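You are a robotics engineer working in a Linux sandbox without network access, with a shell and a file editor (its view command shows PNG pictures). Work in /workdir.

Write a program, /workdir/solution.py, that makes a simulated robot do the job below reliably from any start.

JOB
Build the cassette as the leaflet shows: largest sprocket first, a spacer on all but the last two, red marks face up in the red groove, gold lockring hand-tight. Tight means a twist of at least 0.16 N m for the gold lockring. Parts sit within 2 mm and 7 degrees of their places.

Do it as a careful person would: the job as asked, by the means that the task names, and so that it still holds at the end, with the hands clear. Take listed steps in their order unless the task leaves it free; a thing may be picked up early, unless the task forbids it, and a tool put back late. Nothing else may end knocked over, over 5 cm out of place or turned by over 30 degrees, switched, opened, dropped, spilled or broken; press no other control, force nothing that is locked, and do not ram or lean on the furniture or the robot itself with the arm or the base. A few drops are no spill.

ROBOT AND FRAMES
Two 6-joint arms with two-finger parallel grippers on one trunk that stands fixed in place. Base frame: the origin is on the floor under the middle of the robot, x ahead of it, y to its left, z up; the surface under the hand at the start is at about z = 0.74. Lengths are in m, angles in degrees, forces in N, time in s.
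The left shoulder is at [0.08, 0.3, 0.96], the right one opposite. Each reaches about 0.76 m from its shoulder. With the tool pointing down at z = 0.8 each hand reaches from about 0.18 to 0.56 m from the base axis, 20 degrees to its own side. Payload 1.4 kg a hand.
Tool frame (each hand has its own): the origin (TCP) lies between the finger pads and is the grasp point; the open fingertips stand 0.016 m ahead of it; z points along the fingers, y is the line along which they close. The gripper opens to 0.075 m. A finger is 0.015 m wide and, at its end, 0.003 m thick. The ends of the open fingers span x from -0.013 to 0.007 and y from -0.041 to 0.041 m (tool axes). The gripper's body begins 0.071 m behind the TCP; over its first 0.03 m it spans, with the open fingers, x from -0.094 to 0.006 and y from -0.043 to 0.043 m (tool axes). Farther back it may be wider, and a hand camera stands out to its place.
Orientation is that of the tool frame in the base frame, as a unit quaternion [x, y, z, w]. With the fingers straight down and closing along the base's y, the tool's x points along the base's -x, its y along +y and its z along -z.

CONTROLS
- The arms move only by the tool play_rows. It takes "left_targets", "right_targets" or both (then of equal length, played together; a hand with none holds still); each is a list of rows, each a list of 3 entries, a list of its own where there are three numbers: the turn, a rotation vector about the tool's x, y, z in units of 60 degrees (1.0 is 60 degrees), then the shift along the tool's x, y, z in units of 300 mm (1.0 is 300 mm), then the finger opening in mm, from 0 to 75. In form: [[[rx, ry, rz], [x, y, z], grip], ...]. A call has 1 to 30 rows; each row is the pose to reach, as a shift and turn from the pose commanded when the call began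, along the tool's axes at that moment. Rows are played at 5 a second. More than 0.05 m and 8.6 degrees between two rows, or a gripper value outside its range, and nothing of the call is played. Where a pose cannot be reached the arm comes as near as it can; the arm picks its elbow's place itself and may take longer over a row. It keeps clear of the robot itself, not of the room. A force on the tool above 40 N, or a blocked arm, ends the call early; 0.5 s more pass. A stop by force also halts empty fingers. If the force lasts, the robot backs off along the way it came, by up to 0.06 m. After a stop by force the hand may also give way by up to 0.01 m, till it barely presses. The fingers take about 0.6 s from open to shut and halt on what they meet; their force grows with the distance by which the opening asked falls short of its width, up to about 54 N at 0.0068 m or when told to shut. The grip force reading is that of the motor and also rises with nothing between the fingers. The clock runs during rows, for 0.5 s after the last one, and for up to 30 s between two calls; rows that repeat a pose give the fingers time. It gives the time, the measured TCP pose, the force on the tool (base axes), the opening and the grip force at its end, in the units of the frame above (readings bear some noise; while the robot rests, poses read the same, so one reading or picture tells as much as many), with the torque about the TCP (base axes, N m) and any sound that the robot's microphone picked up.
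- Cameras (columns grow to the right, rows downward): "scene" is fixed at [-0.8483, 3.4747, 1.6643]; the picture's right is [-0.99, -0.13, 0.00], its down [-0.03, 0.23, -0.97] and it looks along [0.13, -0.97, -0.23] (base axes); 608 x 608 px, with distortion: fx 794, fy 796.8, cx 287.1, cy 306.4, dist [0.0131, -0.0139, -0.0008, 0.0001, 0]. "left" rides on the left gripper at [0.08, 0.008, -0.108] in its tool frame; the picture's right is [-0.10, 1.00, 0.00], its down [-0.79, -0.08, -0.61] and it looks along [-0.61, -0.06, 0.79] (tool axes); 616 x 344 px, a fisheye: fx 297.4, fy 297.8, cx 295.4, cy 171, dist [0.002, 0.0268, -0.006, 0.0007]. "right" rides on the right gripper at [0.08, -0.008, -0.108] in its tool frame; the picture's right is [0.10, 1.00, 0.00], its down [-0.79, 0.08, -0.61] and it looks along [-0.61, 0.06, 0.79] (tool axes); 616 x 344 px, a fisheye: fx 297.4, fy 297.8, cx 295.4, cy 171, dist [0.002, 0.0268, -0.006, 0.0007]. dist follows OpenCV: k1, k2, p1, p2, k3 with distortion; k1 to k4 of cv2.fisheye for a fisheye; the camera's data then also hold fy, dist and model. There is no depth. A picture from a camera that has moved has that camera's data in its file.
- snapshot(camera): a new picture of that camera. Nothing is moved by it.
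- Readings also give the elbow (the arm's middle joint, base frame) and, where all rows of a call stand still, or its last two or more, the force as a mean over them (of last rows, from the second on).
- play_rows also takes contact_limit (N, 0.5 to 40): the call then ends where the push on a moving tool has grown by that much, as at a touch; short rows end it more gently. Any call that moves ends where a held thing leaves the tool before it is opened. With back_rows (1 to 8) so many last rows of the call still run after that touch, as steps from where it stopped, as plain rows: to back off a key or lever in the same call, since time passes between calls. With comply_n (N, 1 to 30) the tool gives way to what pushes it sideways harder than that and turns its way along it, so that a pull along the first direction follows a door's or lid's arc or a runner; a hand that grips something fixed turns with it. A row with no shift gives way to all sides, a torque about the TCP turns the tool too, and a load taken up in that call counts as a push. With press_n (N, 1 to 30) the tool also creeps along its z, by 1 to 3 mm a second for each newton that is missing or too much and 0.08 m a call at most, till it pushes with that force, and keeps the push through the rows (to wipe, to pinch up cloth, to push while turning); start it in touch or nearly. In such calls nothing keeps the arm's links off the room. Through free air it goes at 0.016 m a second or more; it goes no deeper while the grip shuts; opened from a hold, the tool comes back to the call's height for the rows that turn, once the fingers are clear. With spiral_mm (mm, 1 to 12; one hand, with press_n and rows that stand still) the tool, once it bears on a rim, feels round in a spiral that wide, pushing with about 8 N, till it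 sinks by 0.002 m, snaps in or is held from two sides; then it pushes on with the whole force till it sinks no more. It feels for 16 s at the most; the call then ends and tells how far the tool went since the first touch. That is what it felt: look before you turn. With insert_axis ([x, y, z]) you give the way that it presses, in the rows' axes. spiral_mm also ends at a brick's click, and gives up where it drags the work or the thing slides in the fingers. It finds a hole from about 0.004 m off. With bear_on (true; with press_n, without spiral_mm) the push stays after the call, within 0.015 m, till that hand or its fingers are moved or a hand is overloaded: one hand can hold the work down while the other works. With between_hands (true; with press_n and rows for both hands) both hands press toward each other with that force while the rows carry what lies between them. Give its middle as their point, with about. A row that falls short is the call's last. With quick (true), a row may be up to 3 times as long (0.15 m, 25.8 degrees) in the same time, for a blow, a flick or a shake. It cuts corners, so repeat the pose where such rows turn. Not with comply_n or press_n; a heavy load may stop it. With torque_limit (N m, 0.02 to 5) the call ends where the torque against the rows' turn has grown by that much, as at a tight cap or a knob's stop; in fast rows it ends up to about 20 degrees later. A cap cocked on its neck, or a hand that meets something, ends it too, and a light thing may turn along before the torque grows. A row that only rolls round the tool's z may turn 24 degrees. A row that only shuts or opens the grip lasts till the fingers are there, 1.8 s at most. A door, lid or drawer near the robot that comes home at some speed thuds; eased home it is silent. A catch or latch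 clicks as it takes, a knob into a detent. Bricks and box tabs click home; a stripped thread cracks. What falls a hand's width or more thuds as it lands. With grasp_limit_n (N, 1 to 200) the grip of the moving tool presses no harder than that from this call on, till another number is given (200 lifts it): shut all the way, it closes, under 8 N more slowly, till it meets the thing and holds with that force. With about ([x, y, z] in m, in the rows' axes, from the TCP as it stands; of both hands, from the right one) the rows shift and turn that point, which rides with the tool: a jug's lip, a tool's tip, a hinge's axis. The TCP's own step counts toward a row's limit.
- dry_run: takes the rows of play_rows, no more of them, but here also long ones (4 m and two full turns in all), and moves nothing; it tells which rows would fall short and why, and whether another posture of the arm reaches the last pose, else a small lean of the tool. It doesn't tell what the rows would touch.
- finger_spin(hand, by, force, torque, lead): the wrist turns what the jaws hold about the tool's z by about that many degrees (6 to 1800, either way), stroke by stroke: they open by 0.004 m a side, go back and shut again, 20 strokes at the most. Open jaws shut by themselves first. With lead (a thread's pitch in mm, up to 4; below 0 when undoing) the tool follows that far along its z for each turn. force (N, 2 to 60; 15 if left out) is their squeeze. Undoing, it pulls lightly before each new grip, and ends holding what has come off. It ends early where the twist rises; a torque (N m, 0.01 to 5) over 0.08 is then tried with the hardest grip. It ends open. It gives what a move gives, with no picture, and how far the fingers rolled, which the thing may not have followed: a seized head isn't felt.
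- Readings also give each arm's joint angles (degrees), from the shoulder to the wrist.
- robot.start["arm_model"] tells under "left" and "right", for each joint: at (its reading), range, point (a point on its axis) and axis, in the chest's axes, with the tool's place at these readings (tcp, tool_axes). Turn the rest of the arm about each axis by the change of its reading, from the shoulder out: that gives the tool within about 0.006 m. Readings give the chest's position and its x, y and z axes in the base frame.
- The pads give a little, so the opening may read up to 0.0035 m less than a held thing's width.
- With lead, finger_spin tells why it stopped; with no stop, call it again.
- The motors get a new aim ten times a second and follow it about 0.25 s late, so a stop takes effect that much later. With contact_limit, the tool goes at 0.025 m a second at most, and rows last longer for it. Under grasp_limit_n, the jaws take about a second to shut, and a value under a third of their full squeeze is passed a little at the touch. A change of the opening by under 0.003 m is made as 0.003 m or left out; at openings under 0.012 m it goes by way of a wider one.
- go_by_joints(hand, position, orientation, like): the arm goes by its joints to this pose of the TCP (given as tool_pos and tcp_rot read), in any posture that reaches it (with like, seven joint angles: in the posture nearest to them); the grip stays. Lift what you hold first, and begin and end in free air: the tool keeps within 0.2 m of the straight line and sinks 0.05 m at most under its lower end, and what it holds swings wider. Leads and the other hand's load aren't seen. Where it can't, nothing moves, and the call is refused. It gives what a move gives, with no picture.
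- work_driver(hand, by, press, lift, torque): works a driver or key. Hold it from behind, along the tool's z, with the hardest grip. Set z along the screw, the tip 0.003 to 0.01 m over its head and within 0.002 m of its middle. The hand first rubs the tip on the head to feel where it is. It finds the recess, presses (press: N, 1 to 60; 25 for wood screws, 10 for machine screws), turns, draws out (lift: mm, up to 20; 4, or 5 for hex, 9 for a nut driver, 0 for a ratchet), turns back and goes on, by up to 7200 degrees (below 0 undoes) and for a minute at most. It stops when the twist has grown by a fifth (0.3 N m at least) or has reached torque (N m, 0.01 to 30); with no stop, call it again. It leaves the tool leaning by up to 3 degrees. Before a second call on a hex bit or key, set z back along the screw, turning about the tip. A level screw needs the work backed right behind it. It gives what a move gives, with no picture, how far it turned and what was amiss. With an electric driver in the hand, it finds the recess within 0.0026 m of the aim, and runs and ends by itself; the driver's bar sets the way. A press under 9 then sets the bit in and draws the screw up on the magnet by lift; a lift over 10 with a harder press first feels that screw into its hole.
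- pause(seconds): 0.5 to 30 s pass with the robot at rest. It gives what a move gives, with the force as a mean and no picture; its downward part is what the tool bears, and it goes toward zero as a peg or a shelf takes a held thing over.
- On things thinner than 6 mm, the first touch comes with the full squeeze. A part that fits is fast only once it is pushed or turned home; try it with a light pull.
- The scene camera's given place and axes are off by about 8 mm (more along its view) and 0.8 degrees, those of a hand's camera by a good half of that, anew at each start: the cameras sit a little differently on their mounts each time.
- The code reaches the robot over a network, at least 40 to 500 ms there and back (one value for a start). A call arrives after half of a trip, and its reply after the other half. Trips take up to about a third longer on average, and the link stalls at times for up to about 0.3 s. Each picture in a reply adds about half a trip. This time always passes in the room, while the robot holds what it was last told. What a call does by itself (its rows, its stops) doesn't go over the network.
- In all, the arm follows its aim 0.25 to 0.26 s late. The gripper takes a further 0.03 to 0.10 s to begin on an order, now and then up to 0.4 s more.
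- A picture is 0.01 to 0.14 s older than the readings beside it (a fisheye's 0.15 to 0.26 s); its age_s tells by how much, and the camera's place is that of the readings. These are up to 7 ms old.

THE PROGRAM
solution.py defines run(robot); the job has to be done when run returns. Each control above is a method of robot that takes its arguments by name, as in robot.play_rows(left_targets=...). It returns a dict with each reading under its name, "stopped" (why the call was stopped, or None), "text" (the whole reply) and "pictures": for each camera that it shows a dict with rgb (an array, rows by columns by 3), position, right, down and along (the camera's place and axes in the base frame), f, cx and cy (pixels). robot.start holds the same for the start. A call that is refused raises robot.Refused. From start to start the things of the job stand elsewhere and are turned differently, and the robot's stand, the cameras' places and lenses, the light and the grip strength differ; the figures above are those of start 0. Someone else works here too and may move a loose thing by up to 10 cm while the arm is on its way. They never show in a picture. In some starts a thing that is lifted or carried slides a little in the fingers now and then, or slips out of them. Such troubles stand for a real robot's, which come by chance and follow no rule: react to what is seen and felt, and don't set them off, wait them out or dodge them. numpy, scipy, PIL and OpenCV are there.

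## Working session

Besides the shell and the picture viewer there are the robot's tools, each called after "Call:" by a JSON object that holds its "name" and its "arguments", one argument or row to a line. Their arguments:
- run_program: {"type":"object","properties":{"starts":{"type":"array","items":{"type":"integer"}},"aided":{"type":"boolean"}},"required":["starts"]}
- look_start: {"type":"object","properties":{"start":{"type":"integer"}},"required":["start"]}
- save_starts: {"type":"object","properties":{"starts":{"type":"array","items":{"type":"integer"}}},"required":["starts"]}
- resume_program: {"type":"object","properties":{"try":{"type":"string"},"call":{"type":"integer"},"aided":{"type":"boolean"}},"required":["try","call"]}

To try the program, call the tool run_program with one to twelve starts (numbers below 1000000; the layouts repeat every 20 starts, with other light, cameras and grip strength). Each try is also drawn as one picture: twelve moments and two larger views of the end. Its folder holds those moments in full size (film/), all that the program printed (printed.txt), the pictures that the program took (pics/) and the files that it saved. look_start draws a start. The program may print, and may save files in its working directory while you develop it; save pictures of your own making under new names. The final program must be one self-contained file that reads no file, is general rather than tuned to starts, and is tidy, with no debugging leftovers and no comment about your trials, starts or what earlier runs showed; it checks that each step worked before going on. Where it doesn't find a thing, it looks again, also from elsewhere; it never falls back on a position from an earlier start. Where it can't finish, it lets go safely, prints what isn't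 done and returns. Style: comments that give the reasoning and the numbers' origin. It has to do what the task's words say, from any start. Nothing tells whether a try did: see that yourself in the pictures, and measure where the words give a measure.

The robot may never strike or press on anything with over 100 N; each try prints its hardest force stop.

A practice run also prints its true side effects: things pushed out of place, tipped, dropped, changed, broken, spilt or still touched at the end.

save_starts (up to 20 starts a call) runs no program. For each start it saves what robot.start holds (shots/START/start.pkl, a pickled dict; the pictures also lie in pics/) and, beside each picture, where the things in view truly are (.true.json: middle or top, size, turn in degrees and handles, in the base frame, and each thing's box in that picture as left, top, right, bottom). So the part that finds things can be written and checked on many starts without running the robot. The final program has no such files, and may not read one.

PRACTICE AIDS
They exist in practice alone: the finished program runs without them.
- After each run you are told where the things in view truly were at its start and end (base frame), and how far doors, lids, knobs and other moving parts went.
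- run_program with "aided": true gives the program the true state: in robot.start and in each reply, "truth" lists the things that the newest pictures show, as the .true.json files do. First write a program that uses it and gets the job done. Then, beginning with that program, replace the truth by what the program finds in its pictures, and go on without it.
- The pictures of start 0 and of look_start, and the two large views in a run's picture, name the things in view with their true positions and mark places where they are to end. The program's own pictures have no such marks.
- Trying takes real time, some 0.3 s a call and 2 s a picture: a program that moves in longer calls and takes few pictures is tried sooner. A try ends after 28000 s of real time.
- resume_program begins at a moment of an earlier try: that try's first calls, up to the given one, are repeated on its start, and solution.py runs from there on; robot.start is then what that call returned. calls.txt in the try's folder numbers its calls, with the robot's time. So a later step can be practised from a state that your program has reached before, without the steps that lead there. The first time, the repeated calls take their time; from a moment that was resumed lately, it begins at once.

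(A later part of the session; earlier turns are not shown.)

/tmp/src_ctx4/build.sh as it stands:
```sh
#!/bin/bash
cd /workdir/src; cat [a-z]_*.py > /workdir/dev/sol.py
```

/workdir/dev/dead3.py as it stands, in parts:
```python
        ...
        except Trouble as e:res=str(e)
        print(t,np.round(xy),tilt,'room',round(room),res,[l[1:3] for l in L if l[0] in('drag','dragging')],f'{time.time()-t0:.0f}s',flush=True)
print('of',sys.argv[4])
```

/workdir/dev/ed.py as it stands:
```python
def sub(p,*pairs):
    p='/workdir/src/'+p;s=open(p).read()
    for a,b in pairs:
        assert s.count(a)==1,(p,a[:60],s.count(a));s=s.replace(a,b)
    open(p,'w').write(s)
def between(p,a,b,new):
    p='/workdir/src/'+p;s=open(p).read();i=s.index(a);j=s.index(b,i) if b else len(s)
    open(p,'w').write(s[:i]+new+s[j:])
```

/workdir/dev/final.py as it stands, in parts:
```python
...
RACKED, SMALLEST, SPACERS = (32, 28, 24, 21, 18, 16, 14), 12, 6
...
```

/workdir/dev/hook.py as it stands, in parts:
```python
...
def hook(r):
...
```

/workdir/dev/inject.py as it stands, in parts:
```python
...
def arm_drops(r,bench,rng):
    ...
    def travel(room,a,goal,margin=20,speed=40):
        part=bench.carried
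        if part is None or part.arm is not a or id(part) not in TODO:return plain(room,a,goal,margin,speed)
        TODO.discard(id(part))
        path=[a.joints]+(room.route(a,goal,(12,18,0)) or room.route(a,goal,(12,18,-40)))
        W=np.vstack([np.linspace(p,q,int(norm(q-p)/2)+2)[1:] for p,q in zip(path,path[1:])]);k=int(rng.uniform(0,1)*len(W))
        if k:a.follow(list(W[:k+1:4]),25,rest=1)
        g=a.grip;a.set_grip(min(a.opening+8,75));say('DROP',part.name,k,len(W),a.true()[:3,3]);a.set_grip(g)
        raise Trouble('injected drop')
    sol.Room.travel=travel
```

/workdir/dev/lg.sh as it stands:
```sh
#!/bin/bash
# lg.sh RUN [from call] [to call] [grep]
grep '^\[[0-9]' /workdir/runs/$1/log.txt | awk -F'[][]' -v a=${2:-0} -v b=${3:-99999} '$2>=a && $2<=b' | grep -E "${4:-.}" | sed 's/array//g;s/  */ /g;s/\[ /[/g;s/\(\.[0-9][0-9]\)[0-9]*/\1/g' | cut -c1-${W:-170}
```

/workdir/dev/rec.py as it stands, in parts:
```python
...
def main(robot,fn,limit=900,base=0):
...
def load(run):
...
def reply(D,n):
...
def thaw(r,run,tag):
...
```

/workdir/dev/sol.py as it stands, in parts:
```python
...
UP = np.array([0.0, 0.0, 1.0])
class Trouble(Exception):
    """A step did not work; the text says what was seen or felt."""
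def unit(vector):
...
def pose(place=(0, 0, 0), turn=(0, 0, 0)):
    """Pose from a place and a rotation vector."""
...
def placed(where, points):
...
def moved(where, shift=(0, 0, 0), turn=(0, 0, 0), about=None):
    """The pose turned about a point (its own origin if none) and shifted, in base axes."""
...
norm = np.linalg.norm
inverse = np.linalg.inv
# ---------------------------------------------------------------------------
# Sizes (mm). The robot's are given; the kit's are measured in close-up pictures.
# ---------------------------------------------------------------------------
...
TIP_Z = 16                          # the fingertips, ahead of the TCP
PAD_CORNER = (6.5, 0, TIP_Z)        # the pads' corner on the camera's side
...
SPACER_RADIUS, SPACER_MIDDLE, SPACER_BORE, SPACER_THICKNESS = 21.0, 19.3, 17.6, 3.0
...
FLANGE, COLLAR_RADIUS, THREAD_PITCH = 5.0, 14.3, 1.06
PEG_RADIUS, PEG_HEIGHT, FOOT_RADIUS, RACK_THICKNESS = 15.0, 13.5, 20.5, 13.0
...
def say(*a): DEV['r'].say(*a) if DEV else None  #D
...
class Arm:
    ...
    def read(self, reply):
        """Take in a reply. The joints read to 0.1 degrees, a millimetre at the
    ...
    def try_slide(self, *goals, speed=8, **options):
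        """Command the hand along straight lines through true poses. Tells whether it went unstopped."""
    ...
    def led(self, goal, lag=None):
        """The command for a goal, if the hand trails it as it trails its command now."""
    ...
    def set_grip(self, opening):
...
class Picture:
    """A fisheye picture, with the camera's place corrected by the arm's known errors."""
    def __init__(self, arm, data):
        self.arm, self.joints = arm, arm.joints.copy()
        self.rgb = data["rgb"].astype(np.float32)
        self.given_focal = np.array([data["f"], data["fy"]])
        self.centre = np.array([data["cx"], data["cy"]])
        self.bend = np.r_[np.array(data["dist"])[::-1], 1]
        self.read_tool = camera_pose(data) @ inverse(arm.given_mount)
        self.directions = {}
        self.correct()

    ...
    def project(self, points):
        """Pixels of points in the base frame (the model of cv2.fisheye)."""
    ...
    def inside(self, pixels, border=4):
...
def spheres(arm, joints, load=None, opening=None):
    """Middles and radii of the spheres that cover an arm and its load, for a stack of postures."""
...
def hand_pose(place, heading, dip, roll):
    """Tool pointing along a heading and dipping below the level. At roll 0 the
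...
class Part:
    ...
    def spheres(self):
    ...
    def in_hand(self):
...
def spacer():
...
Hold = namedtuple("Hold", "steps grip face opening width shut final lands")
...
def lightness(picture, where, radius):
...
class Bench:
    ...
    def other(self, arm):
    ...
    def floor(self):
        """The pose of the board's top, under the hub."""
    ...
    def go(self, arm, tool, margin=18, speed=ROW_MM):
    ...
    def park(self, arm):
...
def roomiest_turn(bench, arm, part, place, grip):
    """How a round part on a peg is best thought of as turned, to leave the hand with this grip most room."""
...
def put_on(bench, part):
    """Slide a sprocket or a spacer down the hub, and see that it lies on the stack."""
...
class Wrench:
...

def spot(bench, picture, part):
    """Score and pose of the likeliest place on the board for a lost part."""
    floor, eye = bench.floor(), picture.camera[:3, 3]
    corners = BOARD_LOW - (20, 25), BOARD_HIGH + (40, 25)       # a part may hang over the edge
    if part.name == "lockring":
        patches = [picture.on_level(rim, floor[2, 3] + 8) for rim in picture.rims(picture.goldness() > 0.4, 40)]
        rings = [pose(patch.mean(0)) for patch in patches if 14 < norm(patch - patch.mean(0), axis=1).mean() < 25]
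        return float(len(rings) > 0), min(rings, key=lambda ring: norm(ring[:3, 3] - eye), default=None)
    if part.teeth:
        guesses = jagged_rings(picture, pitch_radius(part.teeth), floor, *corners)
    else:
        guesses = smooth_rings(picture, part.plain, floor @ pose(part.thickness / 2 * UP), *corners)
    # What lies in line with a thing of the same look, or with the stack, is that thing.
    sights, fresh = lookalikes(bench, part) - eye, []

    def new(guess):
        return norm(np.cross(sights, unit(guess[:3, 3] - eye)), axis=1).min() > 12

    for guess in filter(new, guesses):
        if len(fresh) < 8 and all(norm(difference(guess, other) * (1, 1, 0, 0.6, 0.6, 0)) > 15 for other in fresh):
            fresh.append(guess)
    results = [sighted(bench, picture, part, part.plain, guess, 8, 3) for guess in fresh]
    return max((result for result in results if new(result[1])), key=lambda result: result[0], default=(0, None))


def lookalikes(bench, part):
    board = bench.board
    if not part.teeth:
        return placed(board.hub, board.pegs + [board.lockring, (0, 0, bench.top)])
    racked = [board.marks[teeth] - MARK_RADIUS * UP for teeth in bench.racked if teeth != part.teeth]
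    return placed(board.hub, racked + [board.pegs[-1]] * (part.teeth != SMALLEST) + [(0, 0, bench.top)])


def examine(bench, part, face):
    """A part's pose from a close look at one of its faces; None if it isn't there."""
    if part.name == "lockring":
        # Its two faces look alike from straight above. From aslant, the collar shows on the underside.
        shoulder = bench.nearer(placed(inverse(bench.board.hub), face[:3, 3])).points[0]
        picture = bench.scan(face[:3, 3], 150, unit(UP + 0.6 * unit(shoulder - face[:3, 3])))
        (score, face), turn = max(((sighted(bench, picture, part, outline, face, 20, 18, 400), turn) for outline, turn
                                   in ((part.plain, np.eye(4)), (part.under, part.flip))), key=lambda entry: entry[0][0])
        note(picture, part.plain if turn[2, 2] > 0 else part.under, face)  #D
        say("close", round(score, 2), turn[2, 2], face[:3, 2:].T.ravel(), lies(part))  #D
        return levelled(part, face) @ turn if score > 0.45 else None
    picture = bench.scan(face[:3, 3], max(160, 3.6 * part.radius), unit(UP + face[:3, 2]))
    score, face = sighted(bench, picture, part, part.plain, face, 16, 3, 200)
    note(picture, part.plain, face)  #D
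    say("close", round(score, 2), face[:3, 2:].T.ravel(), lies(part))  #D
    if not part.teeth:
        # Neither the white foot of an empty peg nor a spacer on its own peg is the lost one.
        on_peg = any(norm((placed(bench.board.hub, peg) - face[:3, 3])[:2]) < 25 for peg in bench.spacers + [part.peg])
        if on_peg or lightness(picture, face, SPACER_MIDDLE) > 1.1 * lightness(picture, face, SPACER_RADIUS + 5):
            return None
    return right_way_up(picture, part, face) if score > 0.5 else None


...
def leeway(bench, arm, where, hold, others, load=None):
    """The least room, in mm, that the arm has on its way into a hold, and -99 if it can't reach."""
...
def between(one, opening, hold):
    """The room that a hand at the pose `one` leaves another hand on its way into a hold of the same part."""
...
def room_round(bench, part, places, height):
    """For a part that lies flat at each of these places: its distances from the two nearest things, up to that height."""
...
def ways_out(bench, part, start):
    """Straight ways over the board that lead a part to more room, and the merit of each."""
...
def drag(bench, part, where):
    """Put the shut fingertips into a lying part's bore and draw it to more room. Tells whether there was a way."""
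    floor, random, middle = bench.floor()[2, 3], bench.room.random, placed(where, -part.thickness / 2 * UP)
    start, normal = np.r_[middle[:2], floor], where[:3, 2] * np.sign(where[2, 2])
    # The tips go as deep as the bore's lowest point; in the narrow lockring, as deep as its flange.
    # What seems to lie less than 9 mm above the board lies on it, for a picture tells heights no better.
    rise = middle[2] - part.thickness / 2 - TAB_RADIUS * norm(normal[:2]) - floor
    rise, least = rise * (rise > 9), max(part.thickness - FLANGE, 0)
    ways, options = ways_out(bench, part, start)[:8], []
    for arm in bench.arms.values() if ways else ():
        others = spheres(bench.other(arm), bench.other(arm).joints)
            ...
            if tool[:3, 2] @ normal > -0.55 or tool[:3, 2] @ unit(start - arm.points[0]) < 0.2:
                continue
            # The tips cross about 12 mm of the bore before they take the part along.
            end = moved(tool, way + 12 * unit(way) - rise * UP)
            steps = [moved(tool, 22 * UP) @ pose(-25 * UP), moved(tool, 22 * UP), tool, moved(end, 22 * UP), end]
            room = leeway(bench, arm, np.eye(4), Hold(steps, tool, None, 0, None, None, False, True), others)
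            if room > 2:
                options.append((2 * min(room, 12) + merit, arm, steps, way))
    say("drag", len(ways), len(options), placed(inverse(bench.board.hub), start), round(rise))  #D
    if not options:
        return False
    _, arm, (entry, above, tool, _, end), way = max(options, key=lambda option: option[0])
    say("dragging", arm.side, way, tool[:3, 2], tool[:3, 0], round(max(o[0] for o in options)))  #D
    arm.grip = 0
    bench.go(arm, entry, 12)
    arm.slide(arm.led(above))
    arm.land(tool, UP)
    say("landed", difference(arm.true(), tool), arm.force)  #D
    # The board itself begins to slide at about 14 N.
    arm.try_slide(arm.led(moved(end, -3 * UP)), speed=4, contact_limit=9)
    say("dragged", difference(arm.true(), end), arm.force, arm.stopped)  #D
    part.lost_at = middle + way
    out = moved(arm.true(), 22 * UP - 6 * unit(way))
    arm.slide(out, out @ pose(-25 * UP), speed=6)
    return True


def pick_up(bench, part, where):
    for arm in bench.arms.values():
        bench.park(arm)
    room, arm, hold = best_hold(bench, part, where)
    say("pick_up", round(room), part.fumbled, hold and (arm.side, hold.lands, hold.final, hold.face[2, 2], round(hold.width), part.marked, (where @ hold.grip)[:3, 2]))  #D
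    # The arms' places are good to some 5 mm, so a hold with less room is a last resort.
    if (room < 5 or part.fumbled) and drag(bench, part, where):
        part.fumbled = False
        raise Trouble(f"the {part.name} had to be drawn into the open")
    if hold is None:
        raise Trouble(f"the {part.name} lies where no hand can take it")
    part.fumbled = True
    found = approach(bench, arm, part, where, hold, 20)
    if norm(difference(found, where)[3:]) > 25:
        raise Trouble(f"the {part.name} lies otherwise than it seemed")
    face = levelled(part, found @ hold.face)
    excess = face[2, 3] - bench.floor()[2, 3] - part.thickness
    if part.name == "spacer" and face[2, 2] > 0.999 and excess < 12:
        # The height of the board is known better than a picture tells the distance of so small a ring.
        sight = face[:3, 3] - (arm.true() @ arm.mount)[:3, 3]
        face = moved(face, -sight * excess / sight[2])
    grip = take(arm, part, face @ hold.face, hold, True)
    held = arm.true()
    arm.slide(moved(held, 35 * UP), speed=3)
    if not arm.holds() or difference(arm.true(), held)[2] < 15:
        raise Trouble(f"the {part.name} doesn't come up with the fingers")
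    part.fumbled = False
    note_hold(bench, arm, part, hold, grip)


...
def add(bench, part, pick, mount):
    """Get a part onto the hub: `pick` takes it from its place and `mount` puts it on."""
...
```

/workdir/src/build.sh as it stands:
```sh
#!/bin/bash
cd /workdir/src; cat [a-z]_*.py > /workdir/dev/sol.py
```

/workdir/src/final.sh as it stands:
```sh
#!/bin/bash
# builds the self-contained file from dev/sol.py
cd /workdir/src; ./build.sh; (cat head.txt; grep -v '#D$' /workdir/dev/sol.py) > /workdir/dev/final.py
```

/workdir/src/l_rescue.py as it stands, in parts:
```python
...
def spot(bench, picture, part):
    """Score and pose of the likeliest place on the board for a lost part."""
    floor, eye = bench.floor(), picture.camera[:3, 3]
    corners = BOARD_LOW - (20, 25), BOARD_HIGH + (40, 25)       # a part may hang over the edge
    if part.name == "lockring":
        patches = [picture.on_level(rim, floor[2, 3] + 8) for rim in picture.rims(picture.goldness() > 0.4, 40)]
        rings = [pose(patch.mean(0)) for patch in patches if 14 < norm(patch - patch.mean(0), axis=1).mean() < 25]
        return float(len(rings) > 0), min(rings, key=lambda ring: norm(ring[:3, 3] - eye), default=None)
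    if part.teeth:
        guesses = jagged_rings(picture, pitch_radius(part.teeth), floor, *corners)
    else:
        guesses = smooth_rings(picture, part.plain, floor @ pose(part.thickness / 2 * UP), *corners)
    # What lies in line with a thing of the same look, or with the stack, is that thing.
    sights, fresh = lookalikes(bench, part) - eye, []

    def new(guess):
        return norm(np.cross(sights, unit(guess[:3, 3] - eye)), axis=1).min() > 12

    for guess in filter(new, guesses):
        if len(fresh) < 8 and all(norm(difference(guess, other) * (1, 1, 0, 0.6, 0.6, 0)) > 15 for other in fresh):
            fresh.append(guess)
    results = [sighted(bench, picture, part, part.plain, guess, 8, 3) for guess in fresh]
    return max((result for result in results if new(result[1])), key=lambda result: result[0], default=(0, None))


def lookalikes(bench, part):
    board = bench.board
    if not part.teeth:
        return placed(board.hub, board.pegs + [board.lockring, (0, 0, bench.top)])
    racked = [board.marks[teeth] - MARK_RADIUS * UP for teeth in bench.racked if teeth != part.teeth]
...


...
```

```bash
cd /workdir && cat > dev/t_drag.py <<'E'
import sys;sys.path.insert(0,'/workdir/dev')
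import rec,sol,hook,numpy as np
from sol import *
def job(r):
    t=r.start['time']
    run=min(RUNS,key=lambda k:abs(RUNS[k]-t))
    bench,_=rec.thaw(r,run,'done11');hook.hook(r)
    for a in bench.arms.values():a.read(r.start)
    sol.ATTEMPTS=45;spots=list(SPOTS[run])
    def mount(bench,part):
        if not spots:return put_on(bench,part)
        a=part.arm;place=placed(bench.floor(),spots.pop(0));bench.park(bench.other(a))
        where=roomiest_turn(bench,a,part,place-22*UP,part.grip)
        bench.go(a,moved(where@part.grip,22*UP),12)
        g=a.grip;a.set_grip(50);r.say('DROP',placed(inverse(bench.board.hub),part.in_hand()[:3,3]));a.set_grip(g)
        part.mishaps=0
        raise Trouble('injected drop')
    part=spacer();part.peg=bench.spacers.pop()
    sol.print=lambda *a:None
    try:add(bench,part,pick_spacer,mount);print('done')
    except Trouble as e:print('gave up',e,len(spots))
def T(run,n):return float([l for l in open(f'/workdir/runs/{run}/calls.txt') if l.split()[0]==str(n)][0].split()[1])
RUNS={'033_start113':T('033_start113',340),'033_start114':T('033_start114',347)}
SPOTS={'033_start113':[(14,-97,50),(-28,-98,50),(20,-122,55),(8,-100,55)],'033_start114':[(-42,-100,50),(16,-95,50),(-100,-100,55),(-20,-104,55)]}
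def run(robot):rec.main(robot,job,2100)
E
src/build.sh; cp dev/t_drag.py solution.py; cat > /tmp/chk.py <<'E'
import sys,os;sys.path[:0]=['/workdir','/workdir/dev']
import solution,rec,sol
print(solution.RUNS)
class R:pass
for k in solution.RUNS:
    o=rec.thaw(R(),k,'done11');print(type(o),o[0].spacers,o[0].racked,o[0].top,o[0].board.hub[:3,3],o[0].carried)
E
timeout 100 python /tmp/chk.py; grep -n "state(" src/m_main.py
```

```text
{'033_start113': 924.5, '033_start114': 818.7}
<class 'tuple'> [array([  -6.32, -121.86, -153.78])] {14} -9.2 [493.23 -18.17 922.96] None
<class 'tuple'> [array([  -5.31, -123.25, -153.62])] {14} -9.2 [504.61 -23.39 915.67] None
109:            state(bench, part)  #D
173:            state(bench, None, f"done{number}")  #D
```

Call:
{"name": "resume_program", "arguments": {
  "try": "033_start113",
  "call": 340,
  "aided": true
}}

```text
start 113: the program did not end by itself; ended at 3004 s after 723 calls; force stops 0; side effects: none; picture: runs/035_start113/film.png
truly, at the start (base frame, m): thirty-two-tooth sprocket middle [0.536, 0.215, 0.822], turned -90.0 degrees; cassette spacer middle [0.346, 0.092, 0.763], turned -90.0 degrees; twenty-eight-tooth sprocket middle [0.516, -0.275, 0.814], turned -90.0 degrees; cassette spacer middle [0.421, 0.092, 0.763], turned -90.0 degrees; twenty-four-tooth sprocket middle [0.466, 0.215, 0.806], turned -90.0 degrees; cassette spacer middle [0.496, 0.092, 0.763], turned -90.0 degrees; twenty-one-tooth sprocket middle [0.436, -0.275, 0.8], turned -90.0 degrees; cassette spacer middle [0.346, -0.152, 0.763], turned -90.0 degrees; eighteen-tooth sprocket middle [0.401, 0.214, 0.795], turned -90.0 degrees; cassette spacer middle [0.421, -0.152, 0.763], turned -90.0 degrees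; sixteen-tooth sprocket middle [0.361, -0.277, 0.791], turned -90.0 degrees; cassette spacer middle [0.496, -0.152, 0.763], turned -90.0 degrees; fourteen-tooth sprocket middle [0.341, 0.213, 0.787], turned -90.0 degrees; twelve-tooth sprocket middle [0.356, 0.012, 0.764], turned -90.0 degrees; gold lockring middle [0.356, -0.072, 0.764], turned -90.0 degrees; red t-shirt middle [0.458, -0.576, 0.77], its own corners (two of the hem, then the upper outer ends) [[0.551, -0.503, 0.743], [0.414, -0.539, 0.742], [0.418, -0.559, 0.754], [0.541, -0.587, 0.741]], the middle of its top edge [0.398, -0.611, 0.745], 19% lying open
truly, at the end (base frame, m): thirty-two-tooth sprocket middle [0.501, -0.03, 0.885], turned 89.0 degrees; twenty-eight-tooth sprocket middle [0.501, -0.03, 0.89], turned 90.0 degrees; twenty-four-tooth sprocket middle [0.501, -0.03, 0.894], turned 90.0 degrees; twenty-one-tooth sprocket middle [0.501, -0.03, 0.899], turned 90.0 degrees; eighteen-tooth sprocket middle [0.501, -0.03, 0.904], turned 90.0 degrees; sixteen-tooth sprocket middle [0.501, -0.03, 0.908], turned 90.0 degrees; cassette spacer middle [0.512, -0.138, 0.762], turned -82.0 degrees; fourteen-tooth sprocket middle [0.341, 0.213, 0.787], turned -90.0 degrees; twelve-tooth sprocket middle [0.357, 0.014, 0.764], turned 89.0 degrees; gold lockring middle [0.356, -0.072, 0.764], turned -90.0 degrees; hub stand middle [0.501, -0.03, 0.835], turned -90.0 degrees; cassette leaflet middle [0.711, -0.034, 0.873], turned -89.0 degrees; cassette parts board middle [0.446, -0.03, 0.758], turned -90.0 degrees
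WATCHDOG
```

```bash
cd /workdir && cp dev/solution_034.py solution.py && R=$(ls -t runs | head -1) && echo $R && W=150 dev/lg.sh $R 0 9999 "DROP|TROUBLE|close|pick_up|drag|landed|taken|STOPPED|SEATED" | sed 's/np.float64//g'; grep -A8 Traceback runs/$R/log.txt | tail -12
```

```text
035_start113
[353] DROP [14.45 -97.9 -114.27]
[354] TROUBLE injected drop None
[361] close 0.89 [-0.38 -0.29 0.88 505.94 -129.11 764.48] None
[365] close 0.29 [0.01 -0.12 0.99 577.67 -332.33 749.33] None
[369] close 0.85 [-0.08 0.07 0.99 507.97 -128.35 765.76] None
[375] close 0.47 [0.09 0.11 0.99 451.17 35.65 730.87] None
[381] close 0.73 [0.44 0.23 0.87 509.78 -126.66 761.68] None
[387] close 0.14 [0.13 -0.14 0.98 419.02 231.34 776.61] None
[391] close 0.25 [0. -0.02 1. 296.08 217.65 750.35] None
[395] close 0.11 [0.29 -0.07 0.96 528.7 271.7 743.9 ] None
[397] TROUBLE the spacer isn't on its peg None
[405] close 0.9 [-0.32 -0.26 0.91 506.58 -129.02 764.79] None
[409] close 0.3 [0.15 -0.02 0.99 579. -327.28 764.89] None
[413] close 0.73 [0.25 0.26 0.93 507.8 -126.96 766.52] None
[419] close 0.12 [-0.03 -0.06 1. 476.12 333.9 769.75] None
[426] close 0.14 [0.37 0.1 0.92 525.49 -236.45 750.4 ] None
[432] close 0.17 [0.05 -0.12 0.99 389.12 285.58 772.49] None
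[436] close 0.27 [-0.21 0.07 0.97 295.47 220.94 750.42] None
[440] close 0.18 [-0.05 0.01 1. 269.64 328.69 745.58] None
[442] TROUBLE the spacer isn't on its peg None
[450] close 0.88 [-0.27 -0.21 0.94 506.56 -128.8 764.81] None
[454] close 0.88 [0.25 0.25 0.94 507.94 -126.38 766.25] None
[458] close 0.13 [0.29 -0.18 0.94 337.55 -273.98 743.67] None
[464] close 0.14 [-0.29 -0.08 0.95 353.75 208.88 764.47] None
[470] close 0.15 [0.24 0.04 0.97 530.88 -237.23 760.03] None
[476] close 0.09 [0.19 -0.06 0.98 531.59 202.52 750.44] None
[480] close 0.26 [-0.15 -0.03 0.99 295.27 224.37 748.6 ] None
[484] close 0.2 [0.25 0.09 0.97 551.98 228.36 779.36] None
[486] TROUBLE the spacer isn't on its peg None
[494] close 0.84 [-0.25 -0.07 0.97 506.17 -128.2 765.87] None
[498] close 0.29 [0.15 0.06 0.99 576.14 -327.48 762.09] None
[502] close 0.81 [0.27 0.26 0.93 509.27 -128.28 766.73] None
[508] close 0.14 [-0.05 -0.02 1. 515.26 340.31 770.26] None
[514] close 0.1 [0.16 -0. 0.99 535.65 -286.41 749.41] None
[520] close 0.07 [-0.2 0.11 0.97 316.41 242. 727. ] None
[524] close 0.26 [0.01 0.03 1. 295.71 220.97 752.28] None
[528] close 0.18 [0.15 -0.07 0.99 552.96 267.13 761.7 ] None
[530] TROUBLE the spacer isn't on its peg None
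[538] close 0.87 [-0.38 -0.26 0.89 506.41 -128.97 764.76] None
[542] close 0.29 [-0.04 -0.15 0.99 574.65 -327.82 768.16] None
[546] close 0.84 [0.26 0.24 0.93 508.86 -127.93 766.77] None
[552] close 0.15 [-0.14 0.21 0.97 401.77 292.67 745.19] None
[558] close 0.88 [0.25 0.24 0.94 507.59 -125.72 766.08] None
[564] close 0.28 [0.06 0.05 1. 296.83 284.83 771.37] None
[568] close 0.26 [-0.08 0.01 1. 295.36 217.32 751.27] None
[572] close 0.2 [0.15 -0.08 0.99 552.65 216.1 778.94] None
[574] TROUBLE the spacer isn't on its peg None
[582] close 0.9 [-0.32 -0.25 0.91 506.1 -129.15 765.58] None
[586] close 0.29 [-0.1 -0.12 0.99 577.29 -330.28 751.97] None
[590] close 0.84 [0.25 0.25 0.94 508.79 -128.01 766.15] None
[596] close 0.13 [-0.1 0.36 0.93 603.81 275.51 757.23] None
[602] close 0.72 [0.37 0.33 0.87 508.18 -125.24 762.05] None
[608] close 0.06 [-0.02 0.07 1. 454.54 202.93 750.37] None
[612] close 0.25 [-0.17 0. 0.99 297.33 222.39 763.75] None
[616] close 0.1 [0.07 -0. 1. 531.09 201.3 756.56] None
[618] TROUBLE the spacer isn't on its peg None
[626] close 0.89 [-0.37 -0.22 0.9 507.07 -129.15 764.89] None
[630] close 0.29 [0.06 -0.04 1. 317.01 -338.65 746.37] None
[634] close 0.82 [0.25 0.25 0.94 508.54 -127.97 766.2 ] None
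[640] close 0.14 [-0.02 0.12 0.99 320.88 289.49 741. ] None
[646] close 0.14 [0.22 0.04 0.97 529.32 -236.3 753.62] None
[652] close 0.28 [-0.07 0.03 1. 294.98 286.3 764.37] None
[656] close 0.26 [-0.08 0.05 1. 295.77 219.61 748.52] None
[660] TROUBLE the spacer isn't on its peg None
[668] close 0.9 [-0.27 -0.19 0.94 507.25 -129.44 764.61] None
[672] close 0.25 [0.17 -0.16 0.97 325.87 -336.23 770.31] None
[676] close 0.84 [0.26 0.24 0.93 509.19 -128.21 766.5 ] None
[682] close 0.22 [0.16 0.01 0.99 602.61 223.01 780.68] None
[688] close 0.87 [0.25 0.25 0.94 508.09 -126.21 766.28] None
[694] close 0.09 [0.05 -0.07 1. 387.53 250.04 750.59] None
[698] close 0.26 [-0.19 0. 0.98 295.4 220.67 750.02] None
[702] close 0.25 [-0.06 0.06 1. 253.92 287.59 765.69] None
[704] TROUBLE the spacer isn't on its peg None
[712] close 0.87 [-0.42 -0.15 0.89 506.34 -129.37 764.77] None
[716] close 0.86 [0.24 0.24 0.94 507.46 -126.89 766.03] None
[720] close 0.85 [0.26 0.25 0.93 509.09 -128.34 766.5 ] None
[726] close 0.21 [0.09 0.19 0.98 296.51 241.18 761.99] None
[732] close 0.29 [-0.1 0.06 0.99 317.94 -338.18 755.98] None
[738] close 0.11 [0.14 0.1 0.99 354.41 227.99 760.62] None
[742] close 0.27 [-0.16 0.02 0.99 295.56 223.47 748.31] None
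[746] close 0.1 [0.2 0.06 0.98 527.17 267.72 762.7 ] None
[748] TROUBLE the spacer isn't on its peg None
[756] close 0.9 [-0.35 -0.3 0.89 506.42 -129.24 765.11] None
[760] close 0.29 [-0.05 -0.02 1. 316.82 -337.72 752.82] None
[764] close 0.87 [0.27 0.24 0.93 508.88 -127.66 766.38] None
[770] close 0.15 [0.22 -0.11 0.97 321.77 280.8 774.96] None
[776] close 0.74 [0.35 0.14 0.93 508.68 -128.08 758.95] None
[782] close 0.16 [0.05 -0.04 1. 352.33 243.1 766.21] None
[786] close 0.21 [-0.11 -0.16 0.98 622.49 182.77 764.59] None
[790] close 0.22 [-0.12 0.09 0.99 255.59 231.41 766.31] None
[792] TROUBLE the spacer isn't on its peg None
[801] close 0.89 [-0.36 -0.3 0.88 505.97 -129.1 764.9 ] None
[805] close 0.84 [0.23 0.25 0.94 507.88 -126.86 766.02] None
[809] close 0.75 [0.25 0.26 0.93 508.17 -127.14 766.44] None
[815] close 0.17 [-0.01 0.32 0.95 493.22 295.48 754.78] None
[821] close 0.52 [0.27 0.17 0.95 510.43 -127.45 753.41] None
[827] close 0.09 [0.07 0.19 0.98 404.03 204.08 746.33] None
[831] close 0.26 [-0.13 0.04 0.99 296.66 219.74 766.23] None
[835] close 0.25 [-0.21 0.09 0.97 254.86 279.42 767.66] None
[837] TROUBLE the spacer isn't on its peg None
[845] close 0.89 [-0.37 -0.28 0.89 506.2 -129.16 765.45] None
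[849] close 0.89 [0.26 0.24 0.93 508.02 -126.04 766.48] None
[853] close 0.74 [0.26 0.24 0.94 507.97 -127.04 766.05] None
[859] close 0.19 [0.05 0.12 0.99 598.17 300.57 766.61] None
[865] close 0.86 [0.26 0.24 0.94 508.37 -126.37 766.64] None
[871] close 0.12 [-0.08 0.08 0.99 292.11 332.33 770.09] None
[875] close 0.26 [-0.25 -0.01 0.97 295.74 217.35 750.96] None
[879] close 0.28 [-0.19 0.13 0.97 255.95 257.64 767.97] None
[881] TROUBLE the spacer isn't on its peg None
[889] close 0.89 [-0.32 -0.28 0.91 506.56 -129.06 764.92] None
[893] close 0.87 [0.27 0.23 0.93 507.89 -127.1 766.33] None
[897] close 0.83 [0.25 0.25 0.94 509.23 -128.09 766.51] None
[903] close 0.15 [-0.06 0.34 0.94 471.93 298.32 755.38] None
[909] close 0.69 [0.26 0.23 0.94 508.18 -127.83 754.14] None
[915] close 0.07 [0.1 -0.2 0.97 298.89 265.11 752.43] None
[919] close 0.31 [-0.13 0.34 0.93 587.02 306.95 729.68] None
[923] close 0.26 [-0.04 0.08 1. 254.58 257.21 760.44] None
[925] TROUBLE the spacer isn't on its peg None
[933] close 0.87 [-0.27 -0.19 0.94 506.75 -129.02 765.53] None
[937] close 0.28 [0.04 -0.13 0.99 577.22 -329.66 749.63] None
[941] close 0.84 [0.26 0.19 0.94 508.37 -128.27 765.23] None
[947] close 0.2 [0.05 0.17 0.98 299.96 287.45 765.43] None
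[953] close 0.56 [0.24 0.26 0.93 508.94 -126.62 754.46] None
[959] close 0.14 [0. -0.11 0.99 418.4 238.39 780.03] None
[963] close 0.27 [-0.16 0.1 0.98 296.25 217.58 748.76] None
[967] close 0.1 [0.25 0.12 0.96 526.69 264.59 764.51] None
[969] TROUBLE the spacer isn't on its peg None
[977] close 0.87 [-0.35 -0.22 0.91 506.68 -128.86 764.47] None
[981] close 0.03 [-0.19 0.39 0.9 316.92 -391.26 750.21] None
[985] close 0.12 [0.23 -0.17 0.96 343.45 -284.61 764.42] None
[993] close 0.33 [0.33 0.11 0.94 630.96 -63.06 771.48] None
[997] close 0.24 [0.15 0.23 0.96 509.37 -125.8 726.33] None
[1003] close 0.03 [-0.08 -0.15 0.99 429.23 186.96 780.4 ] None
[1007] close 0.26 [-0.29 0.06 0.95 296.89 224.54 753.31] None
[1011] close 0.1 [0.24 0.14 0.96 520.34 266.27 738.82] None
[1013] TROUBLE the spacer isn't on its peg None
[1022] close 0.9 [-0.35 -0.21 0.91 505.68 -128.76 764.78] None
[1026] close 0.29 [-0.15 0.01 0.99 317.76 -338.36 747.8 ] None
[1030] close 0.85 [0.26 0.24 0.94 509.25 -128.32 766.45] None
[1038] close 0.3 [0.08 0.12 0.99 634.05 -74.2 760.72] None
[1042] close 0.14 [0.35 0.15 0.93 522.66 -236.29 746.38] None
[1048] close 0.2 [-0.25 -0.02 0.97 258.13 161.71 768.46] None
[1052] close 0.2 [-0.1 0.19 0.98 264.52 40.98 768.28] None
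[1056] close 0.28 [-0.08 0.07 0.99 255.51 258.74 766.47] None
[1058] TROUBLE the spacer isn't on its peg None
```

```bash
cd /workdir && cmp solution.py dev/solution_034.py
PYTHONPATH=/workdir/dev python - <<'E'
from ed import *
sub('l_rescue.py',
 ("""    def new(guess):
        return norm(np.cross(sights, unit(guess[:3, 3] - eye)), axis=1).min() > 12
""","""    def new(guess):
        if part.name == "spacer" and whiteness(picture, guess) > 1.3:
            return False
        return norm(np.cross(sights, unit(guess[:3, 3] - eye)), axis=1).min() > 12
"""),
 ("def spot(bench, picture, part):",'''def whiteness(picture, face):
    """How much lighter than the board a ring is: a spacer never, the foot of an empty peg about twice."""
    return lightness(picture, face, SPACER_MIDDLE) / lightness(picture, face, SPACER_RADIUS + 5)


def spot(bench, picture, part):'''),
 ("placed(board.hub, board.pegs + [board.lockring, (0, 0, bench.top)])","placed(board.hub, bench.spacers + [board.pegs[-1], board.lockring, (0, 0, bench.top)])"),
 ("""        # Neither the white foot of an empty peg nor a spacer on its own peg is the lost one.
        on_peg = any(norm((placed(bench.board.hub, peg) - face[:3, 3])[:2]) < 25 for peg in bench.spacers + [part.peg])
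        if on_peg or lightness(picture, face, SPACER_MIDDLE) > 1.1 * lightness(picture, face, SPACER_RADIUS + 5):
            return None
""","""        own, *others = norm((placed(bench.board.hub, [part.peg] + bench.spacers) - face[:3, 3])[:, :2], axis=1)
        # Back over its own peg it may sit there or be cocked, so the pick from the peg has every other try.
        if own < 8 and part.mishaps % 2 or min(others, default=99) < 25 or whiteness(picture, face) > 1.1:
            return None
"""))
between('l_rescue.py','    floor, random, middle = bench.floor()[2, 3]','    say("drag", len(ways)','''    random, middle = bench.room.random, placed(where, -part.thickness / 2 * UP)
    start, normal = np.r_[middle[:2], bench.floor()[2, 3]], where[:3, 2] * np.sign(where[2, 2])
    ways, options = ways_out(bench, part, start)[:8], []
    for arm in bench.arms.values() if ways else ():
        others = spheres(bench.other(arm), bench.other(arm).joints)
        for _ in range(600):
            merit, way = ways[random.integers(len(ways))]
            tool = hand_pose((0, 0, 0), *random.uniform((-120, 35, -110), (120, 90, 110)))
            if tool[:3, 2] @ normal > -0.55 or tool[:3, 2] @ unit(start - arm.points[0]) < 0.2:
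                continue
            # The tips go down to the board, but into the narrow lockring only as deep as its flange.
            corners = placed(tool, [(x, y, TIP_Z) for x in (-8, PAD_CORNER[0]) for y in (-3, 3)])
            low = moved(tool, start + max(part.thickness - FLANGE, 0) * UP - np.r_[corners[:, :2].mean(0), corners[:, 2].min()])
            # They begin a little ahead of the middle, if need be on top of the peg that the part rests on,
            # and have to cross 12 mm of the bore before they take the part along.
            rise, ahead = random.choice((0, PEG_HEIGHT + 3)), unit(way)
            tool, end = moved(low, 5 * ahead + rise * UP), moved(low, way + 12 * ahead)
            steps = [moved(tool, 22 * UP) @ pose(-25 * UP), moved(tool, 22 * UP), tool, moved(end, 22 * UP), end]
            room = leeway(bench, arm, np.eye(4), Hold(steps, tool, None, 0, None, None, False, True), others)
            if room > 2:
                options.append((2 * min(room, 12) + merit - rise, arm, steps, way))
''')
sub('l_rescue.py',
 (", start), round(rise))  #D",", start))  #D"),
 ("way, tool[:3, 2], tool[:3, 0], round","way, round(tool[2, 3] - end[2, 3]), tool[:3, 2], tool[:3, 0], round"),
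 ("    arm.try_slide(arm.led(moved(end, -3 * UP)), speed=4, contact_limit=9)\n",
  "    down = moved(tool, (end[2, 3] - tool[2, 3]) * UP + 4 * unit(way))\n    arm.try_slide(*[arm.led(moved(step, -2 * UP)) for step in (down, end)], speed=4, contact_limit=9)\n"),
 ("""    # The arms' places are good to some 5 mm, so a hold with less room is a last resort.
    if (room < 5 or part.fumbled) and drag(bench, part, where):
""","""    # The arms' places are good to some 5 mm, so a hold with less room is a last resort. So is one on a spacer
    # that rests on something, since a smooth ring looks alike whether it leans toward the camera or away.
    resting = part.name == "spacer" and room_round(bench, part, np.r_[where[:2, 3], bench.floor()[2, 3]], 10)[0] < -3
    if (room < 5 or resting or part.fumbled) and drag(bench, part, where):
"""))
p='/workdir/dev/t_drag.py';s=open(p).read()
s=s.replace("        part.mishaps=0\n","        part.mishaps=0;a.set_grip(g)\n").replace("sol.print=lambda *a:None","""def pr(*a):
        if part.mishaps>8:raise SystemError('stuck')
    sol.print=pr""").replace("part.mishaps=0;a.set_grip(g)","part.mishaps=0").replace("job,2100","job,1900")
open(p,'w').write(s)
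E
src/final.sh; python dev/names.py dev/final.py
cat > /tmp/off.py <<'E'
import sys,os;sys.path[:0]=['/workdir','/workdir/dev']
import rec,sol,numpy as np,time
from sol import *
class R:pass
for run,tag,ns in(('035_start113','t357',(359,367,373,379)),('033_start112','t362',(368,374)),('033_start112','t479',(481,485))):
    D=rec.load(run);tags=[n['tag'] for n in D['notes'] if n['kind']=='state'];tag=tag if tag in tags else tags[0]
    b,part=rec.thaw(R(),run,tag)
    for n in ns:
        nt=[x for x in D['notes'] if x['kind']=='look' and x['n']==n]
        if not nt:print('no look',n);continue
        nt=nt[0];a=b.arms[nt['h']];a.joints=nt['q'];p=Picture(a,rec.reply(D,n)['pictures'][nt['h']]);t0=time.time()
        s,f=spot(b,p,part)
        print(run,n,round(s,2),None if f is None else (placed(inverse(b.board.hub),f[:3,3]).round(),f[:3,2].round(2),round(whiteness(p,f),2)),'pegs',[round(float(whiteness(p,b.board.hub@pose(g-3.5*UP))),1) for g in b.board.pegs[:6] if p.inside(p.project(placed(b.board.hub,g)),30)],f'{time.time()-t0:.0f}s',flush=True)
E
(timeout 250 python /tmp/off.py 2>&1 | sed 's/np.float32//g;s/array//g') & (timeout 250 python dev/dead3.py 0 14 1 7 "[(16,-86),(11,-108),(-26,-86),(0,-116),(-90,-112),(-47,90),(-150,112)]" 2>&1 | sed 's/array//g' | cut -c1-150); wait
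```

```text
unused globals {'run'}
unused attrs set() methods {'__init__'}
035_start113 359 0.86 (([  10., -109., -157.]), ([-0.15, -0.11,  0.98]), (0.28)) pegs [2.0] 2s
035_start113 367 0.89 (([   9., -106., -156.]), ([0.18, 0.24, 0.95]), (0.3)) pegs [2.1, 2.4, 1.7] 2s
035_start113 373 0.81 (([ -68.,  120., -126.]), ([ 0.03, -0.02,  1.  ]), (0.84)) pegs [1.8, 1.8] 2s
/workdir/dev/sol.py:2077: RuntimeWarning: invalid value encountered in scalar divide
  return lightness(picture, face, SPACER_MIDDLE) / lightness(picture, face, SPACER_RADIUS + 5)
035_start113 379 0.58 (([  -1., -123., -173.]), ([-0.04,  0.3 ,  0.95]), (1.03)) pegs [] 2s
033_start112 368 0.75 (([ -68.,  119., -125.]), ([0.02, 0.  , 1.  ]), (0.81)) pegs [1.9, 1.9] 2s
033_start112 374 0.75 (([-135., -119., -127.]), ([0.03, 0.  , 1.  ]), (0.92)) pegs [2.3, 2.0] 2s
033_start112 481 0.93 (([-100., -162., -165.]), ([0.03, 0.04, 1.  ]), (0.38)) pegs [] 2s
033_start112 485 0.82 (([-100., -157., -164.]), ([-0.06, -0.02,  1.  ]), (0.21)) pegs [2.1, 2.2, 2.1] 2s
0 [ 16 -86] 0 room 1 ('then', 8) [(8, 30), ('right', ([ 43.3, -25. ,   0. ]))] 12s
0 [  11 -108] 0 room 2 ('then', 10) [(8, 47), ('right', ([50.,  0.,  0.]))] 11s
0 [-26 -86] 0 room 4 ('then', 5) [(1, 85), ('right', ([-67.6,  18.1,   0. ]))] 9s
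0 [   0 -116] 0 room 4 ('then', 21) [(8, 51), ('right', ([ 49.5, -49.5,   0. ]))] 11s
0 [-47  90] 0 room 1 ('then', 3) [(1, 136), ('right', ([-43.3, -25. ,   0. ]))] 8s
of 7
```

```bash
cd /workdir && PYTHONPATH=/workdir/dev python - <<'E'
from ed import *
between('l_rescue.py','    # What lies in line with a thing of the same look','    for guess in filter(new, guesses):','''
    def new(guess):
        """What lies in line with a thing of the same look, or with the stack, is that thing."""
        sights = lookalikes(bench, part, dark=not part.teeth and whiteness(picture, guess) < 0.6) - eye
        return norm(np.cross(sights, unit(guess[:3, 3] - eye)), axis=1).min() > 12

    fresh = []
''')
sub('l_rescue.py',
 ("def lookalikes(bench, part):","def lookalikes(bench, part, dark):"),
 ("        return placed(board.hub, bench.spacers + [board.pegs[-1], board.lockring, (0, 0, bench.top)])",
  "        # An empty peg has a spacer's outline, but it isn't dark.\n        pegs = bench.spacers + board.pegs[SPACERS:] if dark else board.pegs\n        return placed(board.hub, pegs + [board.lockring, (0, 0, bench.top)])"),
 ('''    """How much lighter than the board a ring is: a spacer never, the foot of an empty peg about twice."""
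    return lightness(picture, face, SPACER_MIDDLE) / lightness(picture, face, SPACER_RADIUS + 5)''',
  '''    """A ring's lightness over the board's: 0.3 for a spacer, up to 1 where it gleams, 2 for the foot of an empty peg."""
    return lightness(picture, face, SPACER_MIDDLE) / max(lightness(picture, face, SPACER_RADIUS + 5), 1)'''))
E
src/final.sh; python dev/names.py dev/final.py; timeout 250 python /tmp/off.py 2>&1 | sed 's/np.float32//g;s/array//g' | cut -c1-110; cp dev/t_drag.py solution.py
```

```text
unused globals {'run'}
unused attrs set() methods {'__init__'}
035_start113 359 0.86 (([  10., -109., -157.]), ([-0.15, -0.11,  0.98]), (0.28)) pegs [2.0] 2s
035_start113 367 0.89 (([   9., -106., -156.]), ([0.18, 0.24, 0.95]), (0.3)) pegs [2.1, 2.4, 1.7] 2s
035_start113 373 0.39 (([ -42.,   45., -177.]), ([ 0.02, -0.01,  1.  ]), (1.05)) pegs [1.8, 1.8] 2s
035_start113 379 0.44 (([  18., -103., -172.]), ([0.19, 0.18, 0.97]), (0.29)) pegs [] 2s
033_start112 368 0.32 (([  70.,  286., -176.]), ([-0.03,  0.14,  0.99]), (1.11)) pegs [1.9, 1.9] 2s
033_start112 374 0.64 (([ -28., -140., -161.]), ([-0.21, -0.17,  0.96]), (0.3)) pegs [2.3, 2.0] 2s
033_start112 481 0.93 (([-100., -162., -165.]), ([0.03, 0.04, 1.  ]), (0.38)) pegs [] 2s
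033_start112 485 0.82 (([-100., -157., -164.]), ([-0.06, -0.02,  1.  ]), (0.21)) pegs [2.1, 2.2, 2.1] 2s
```

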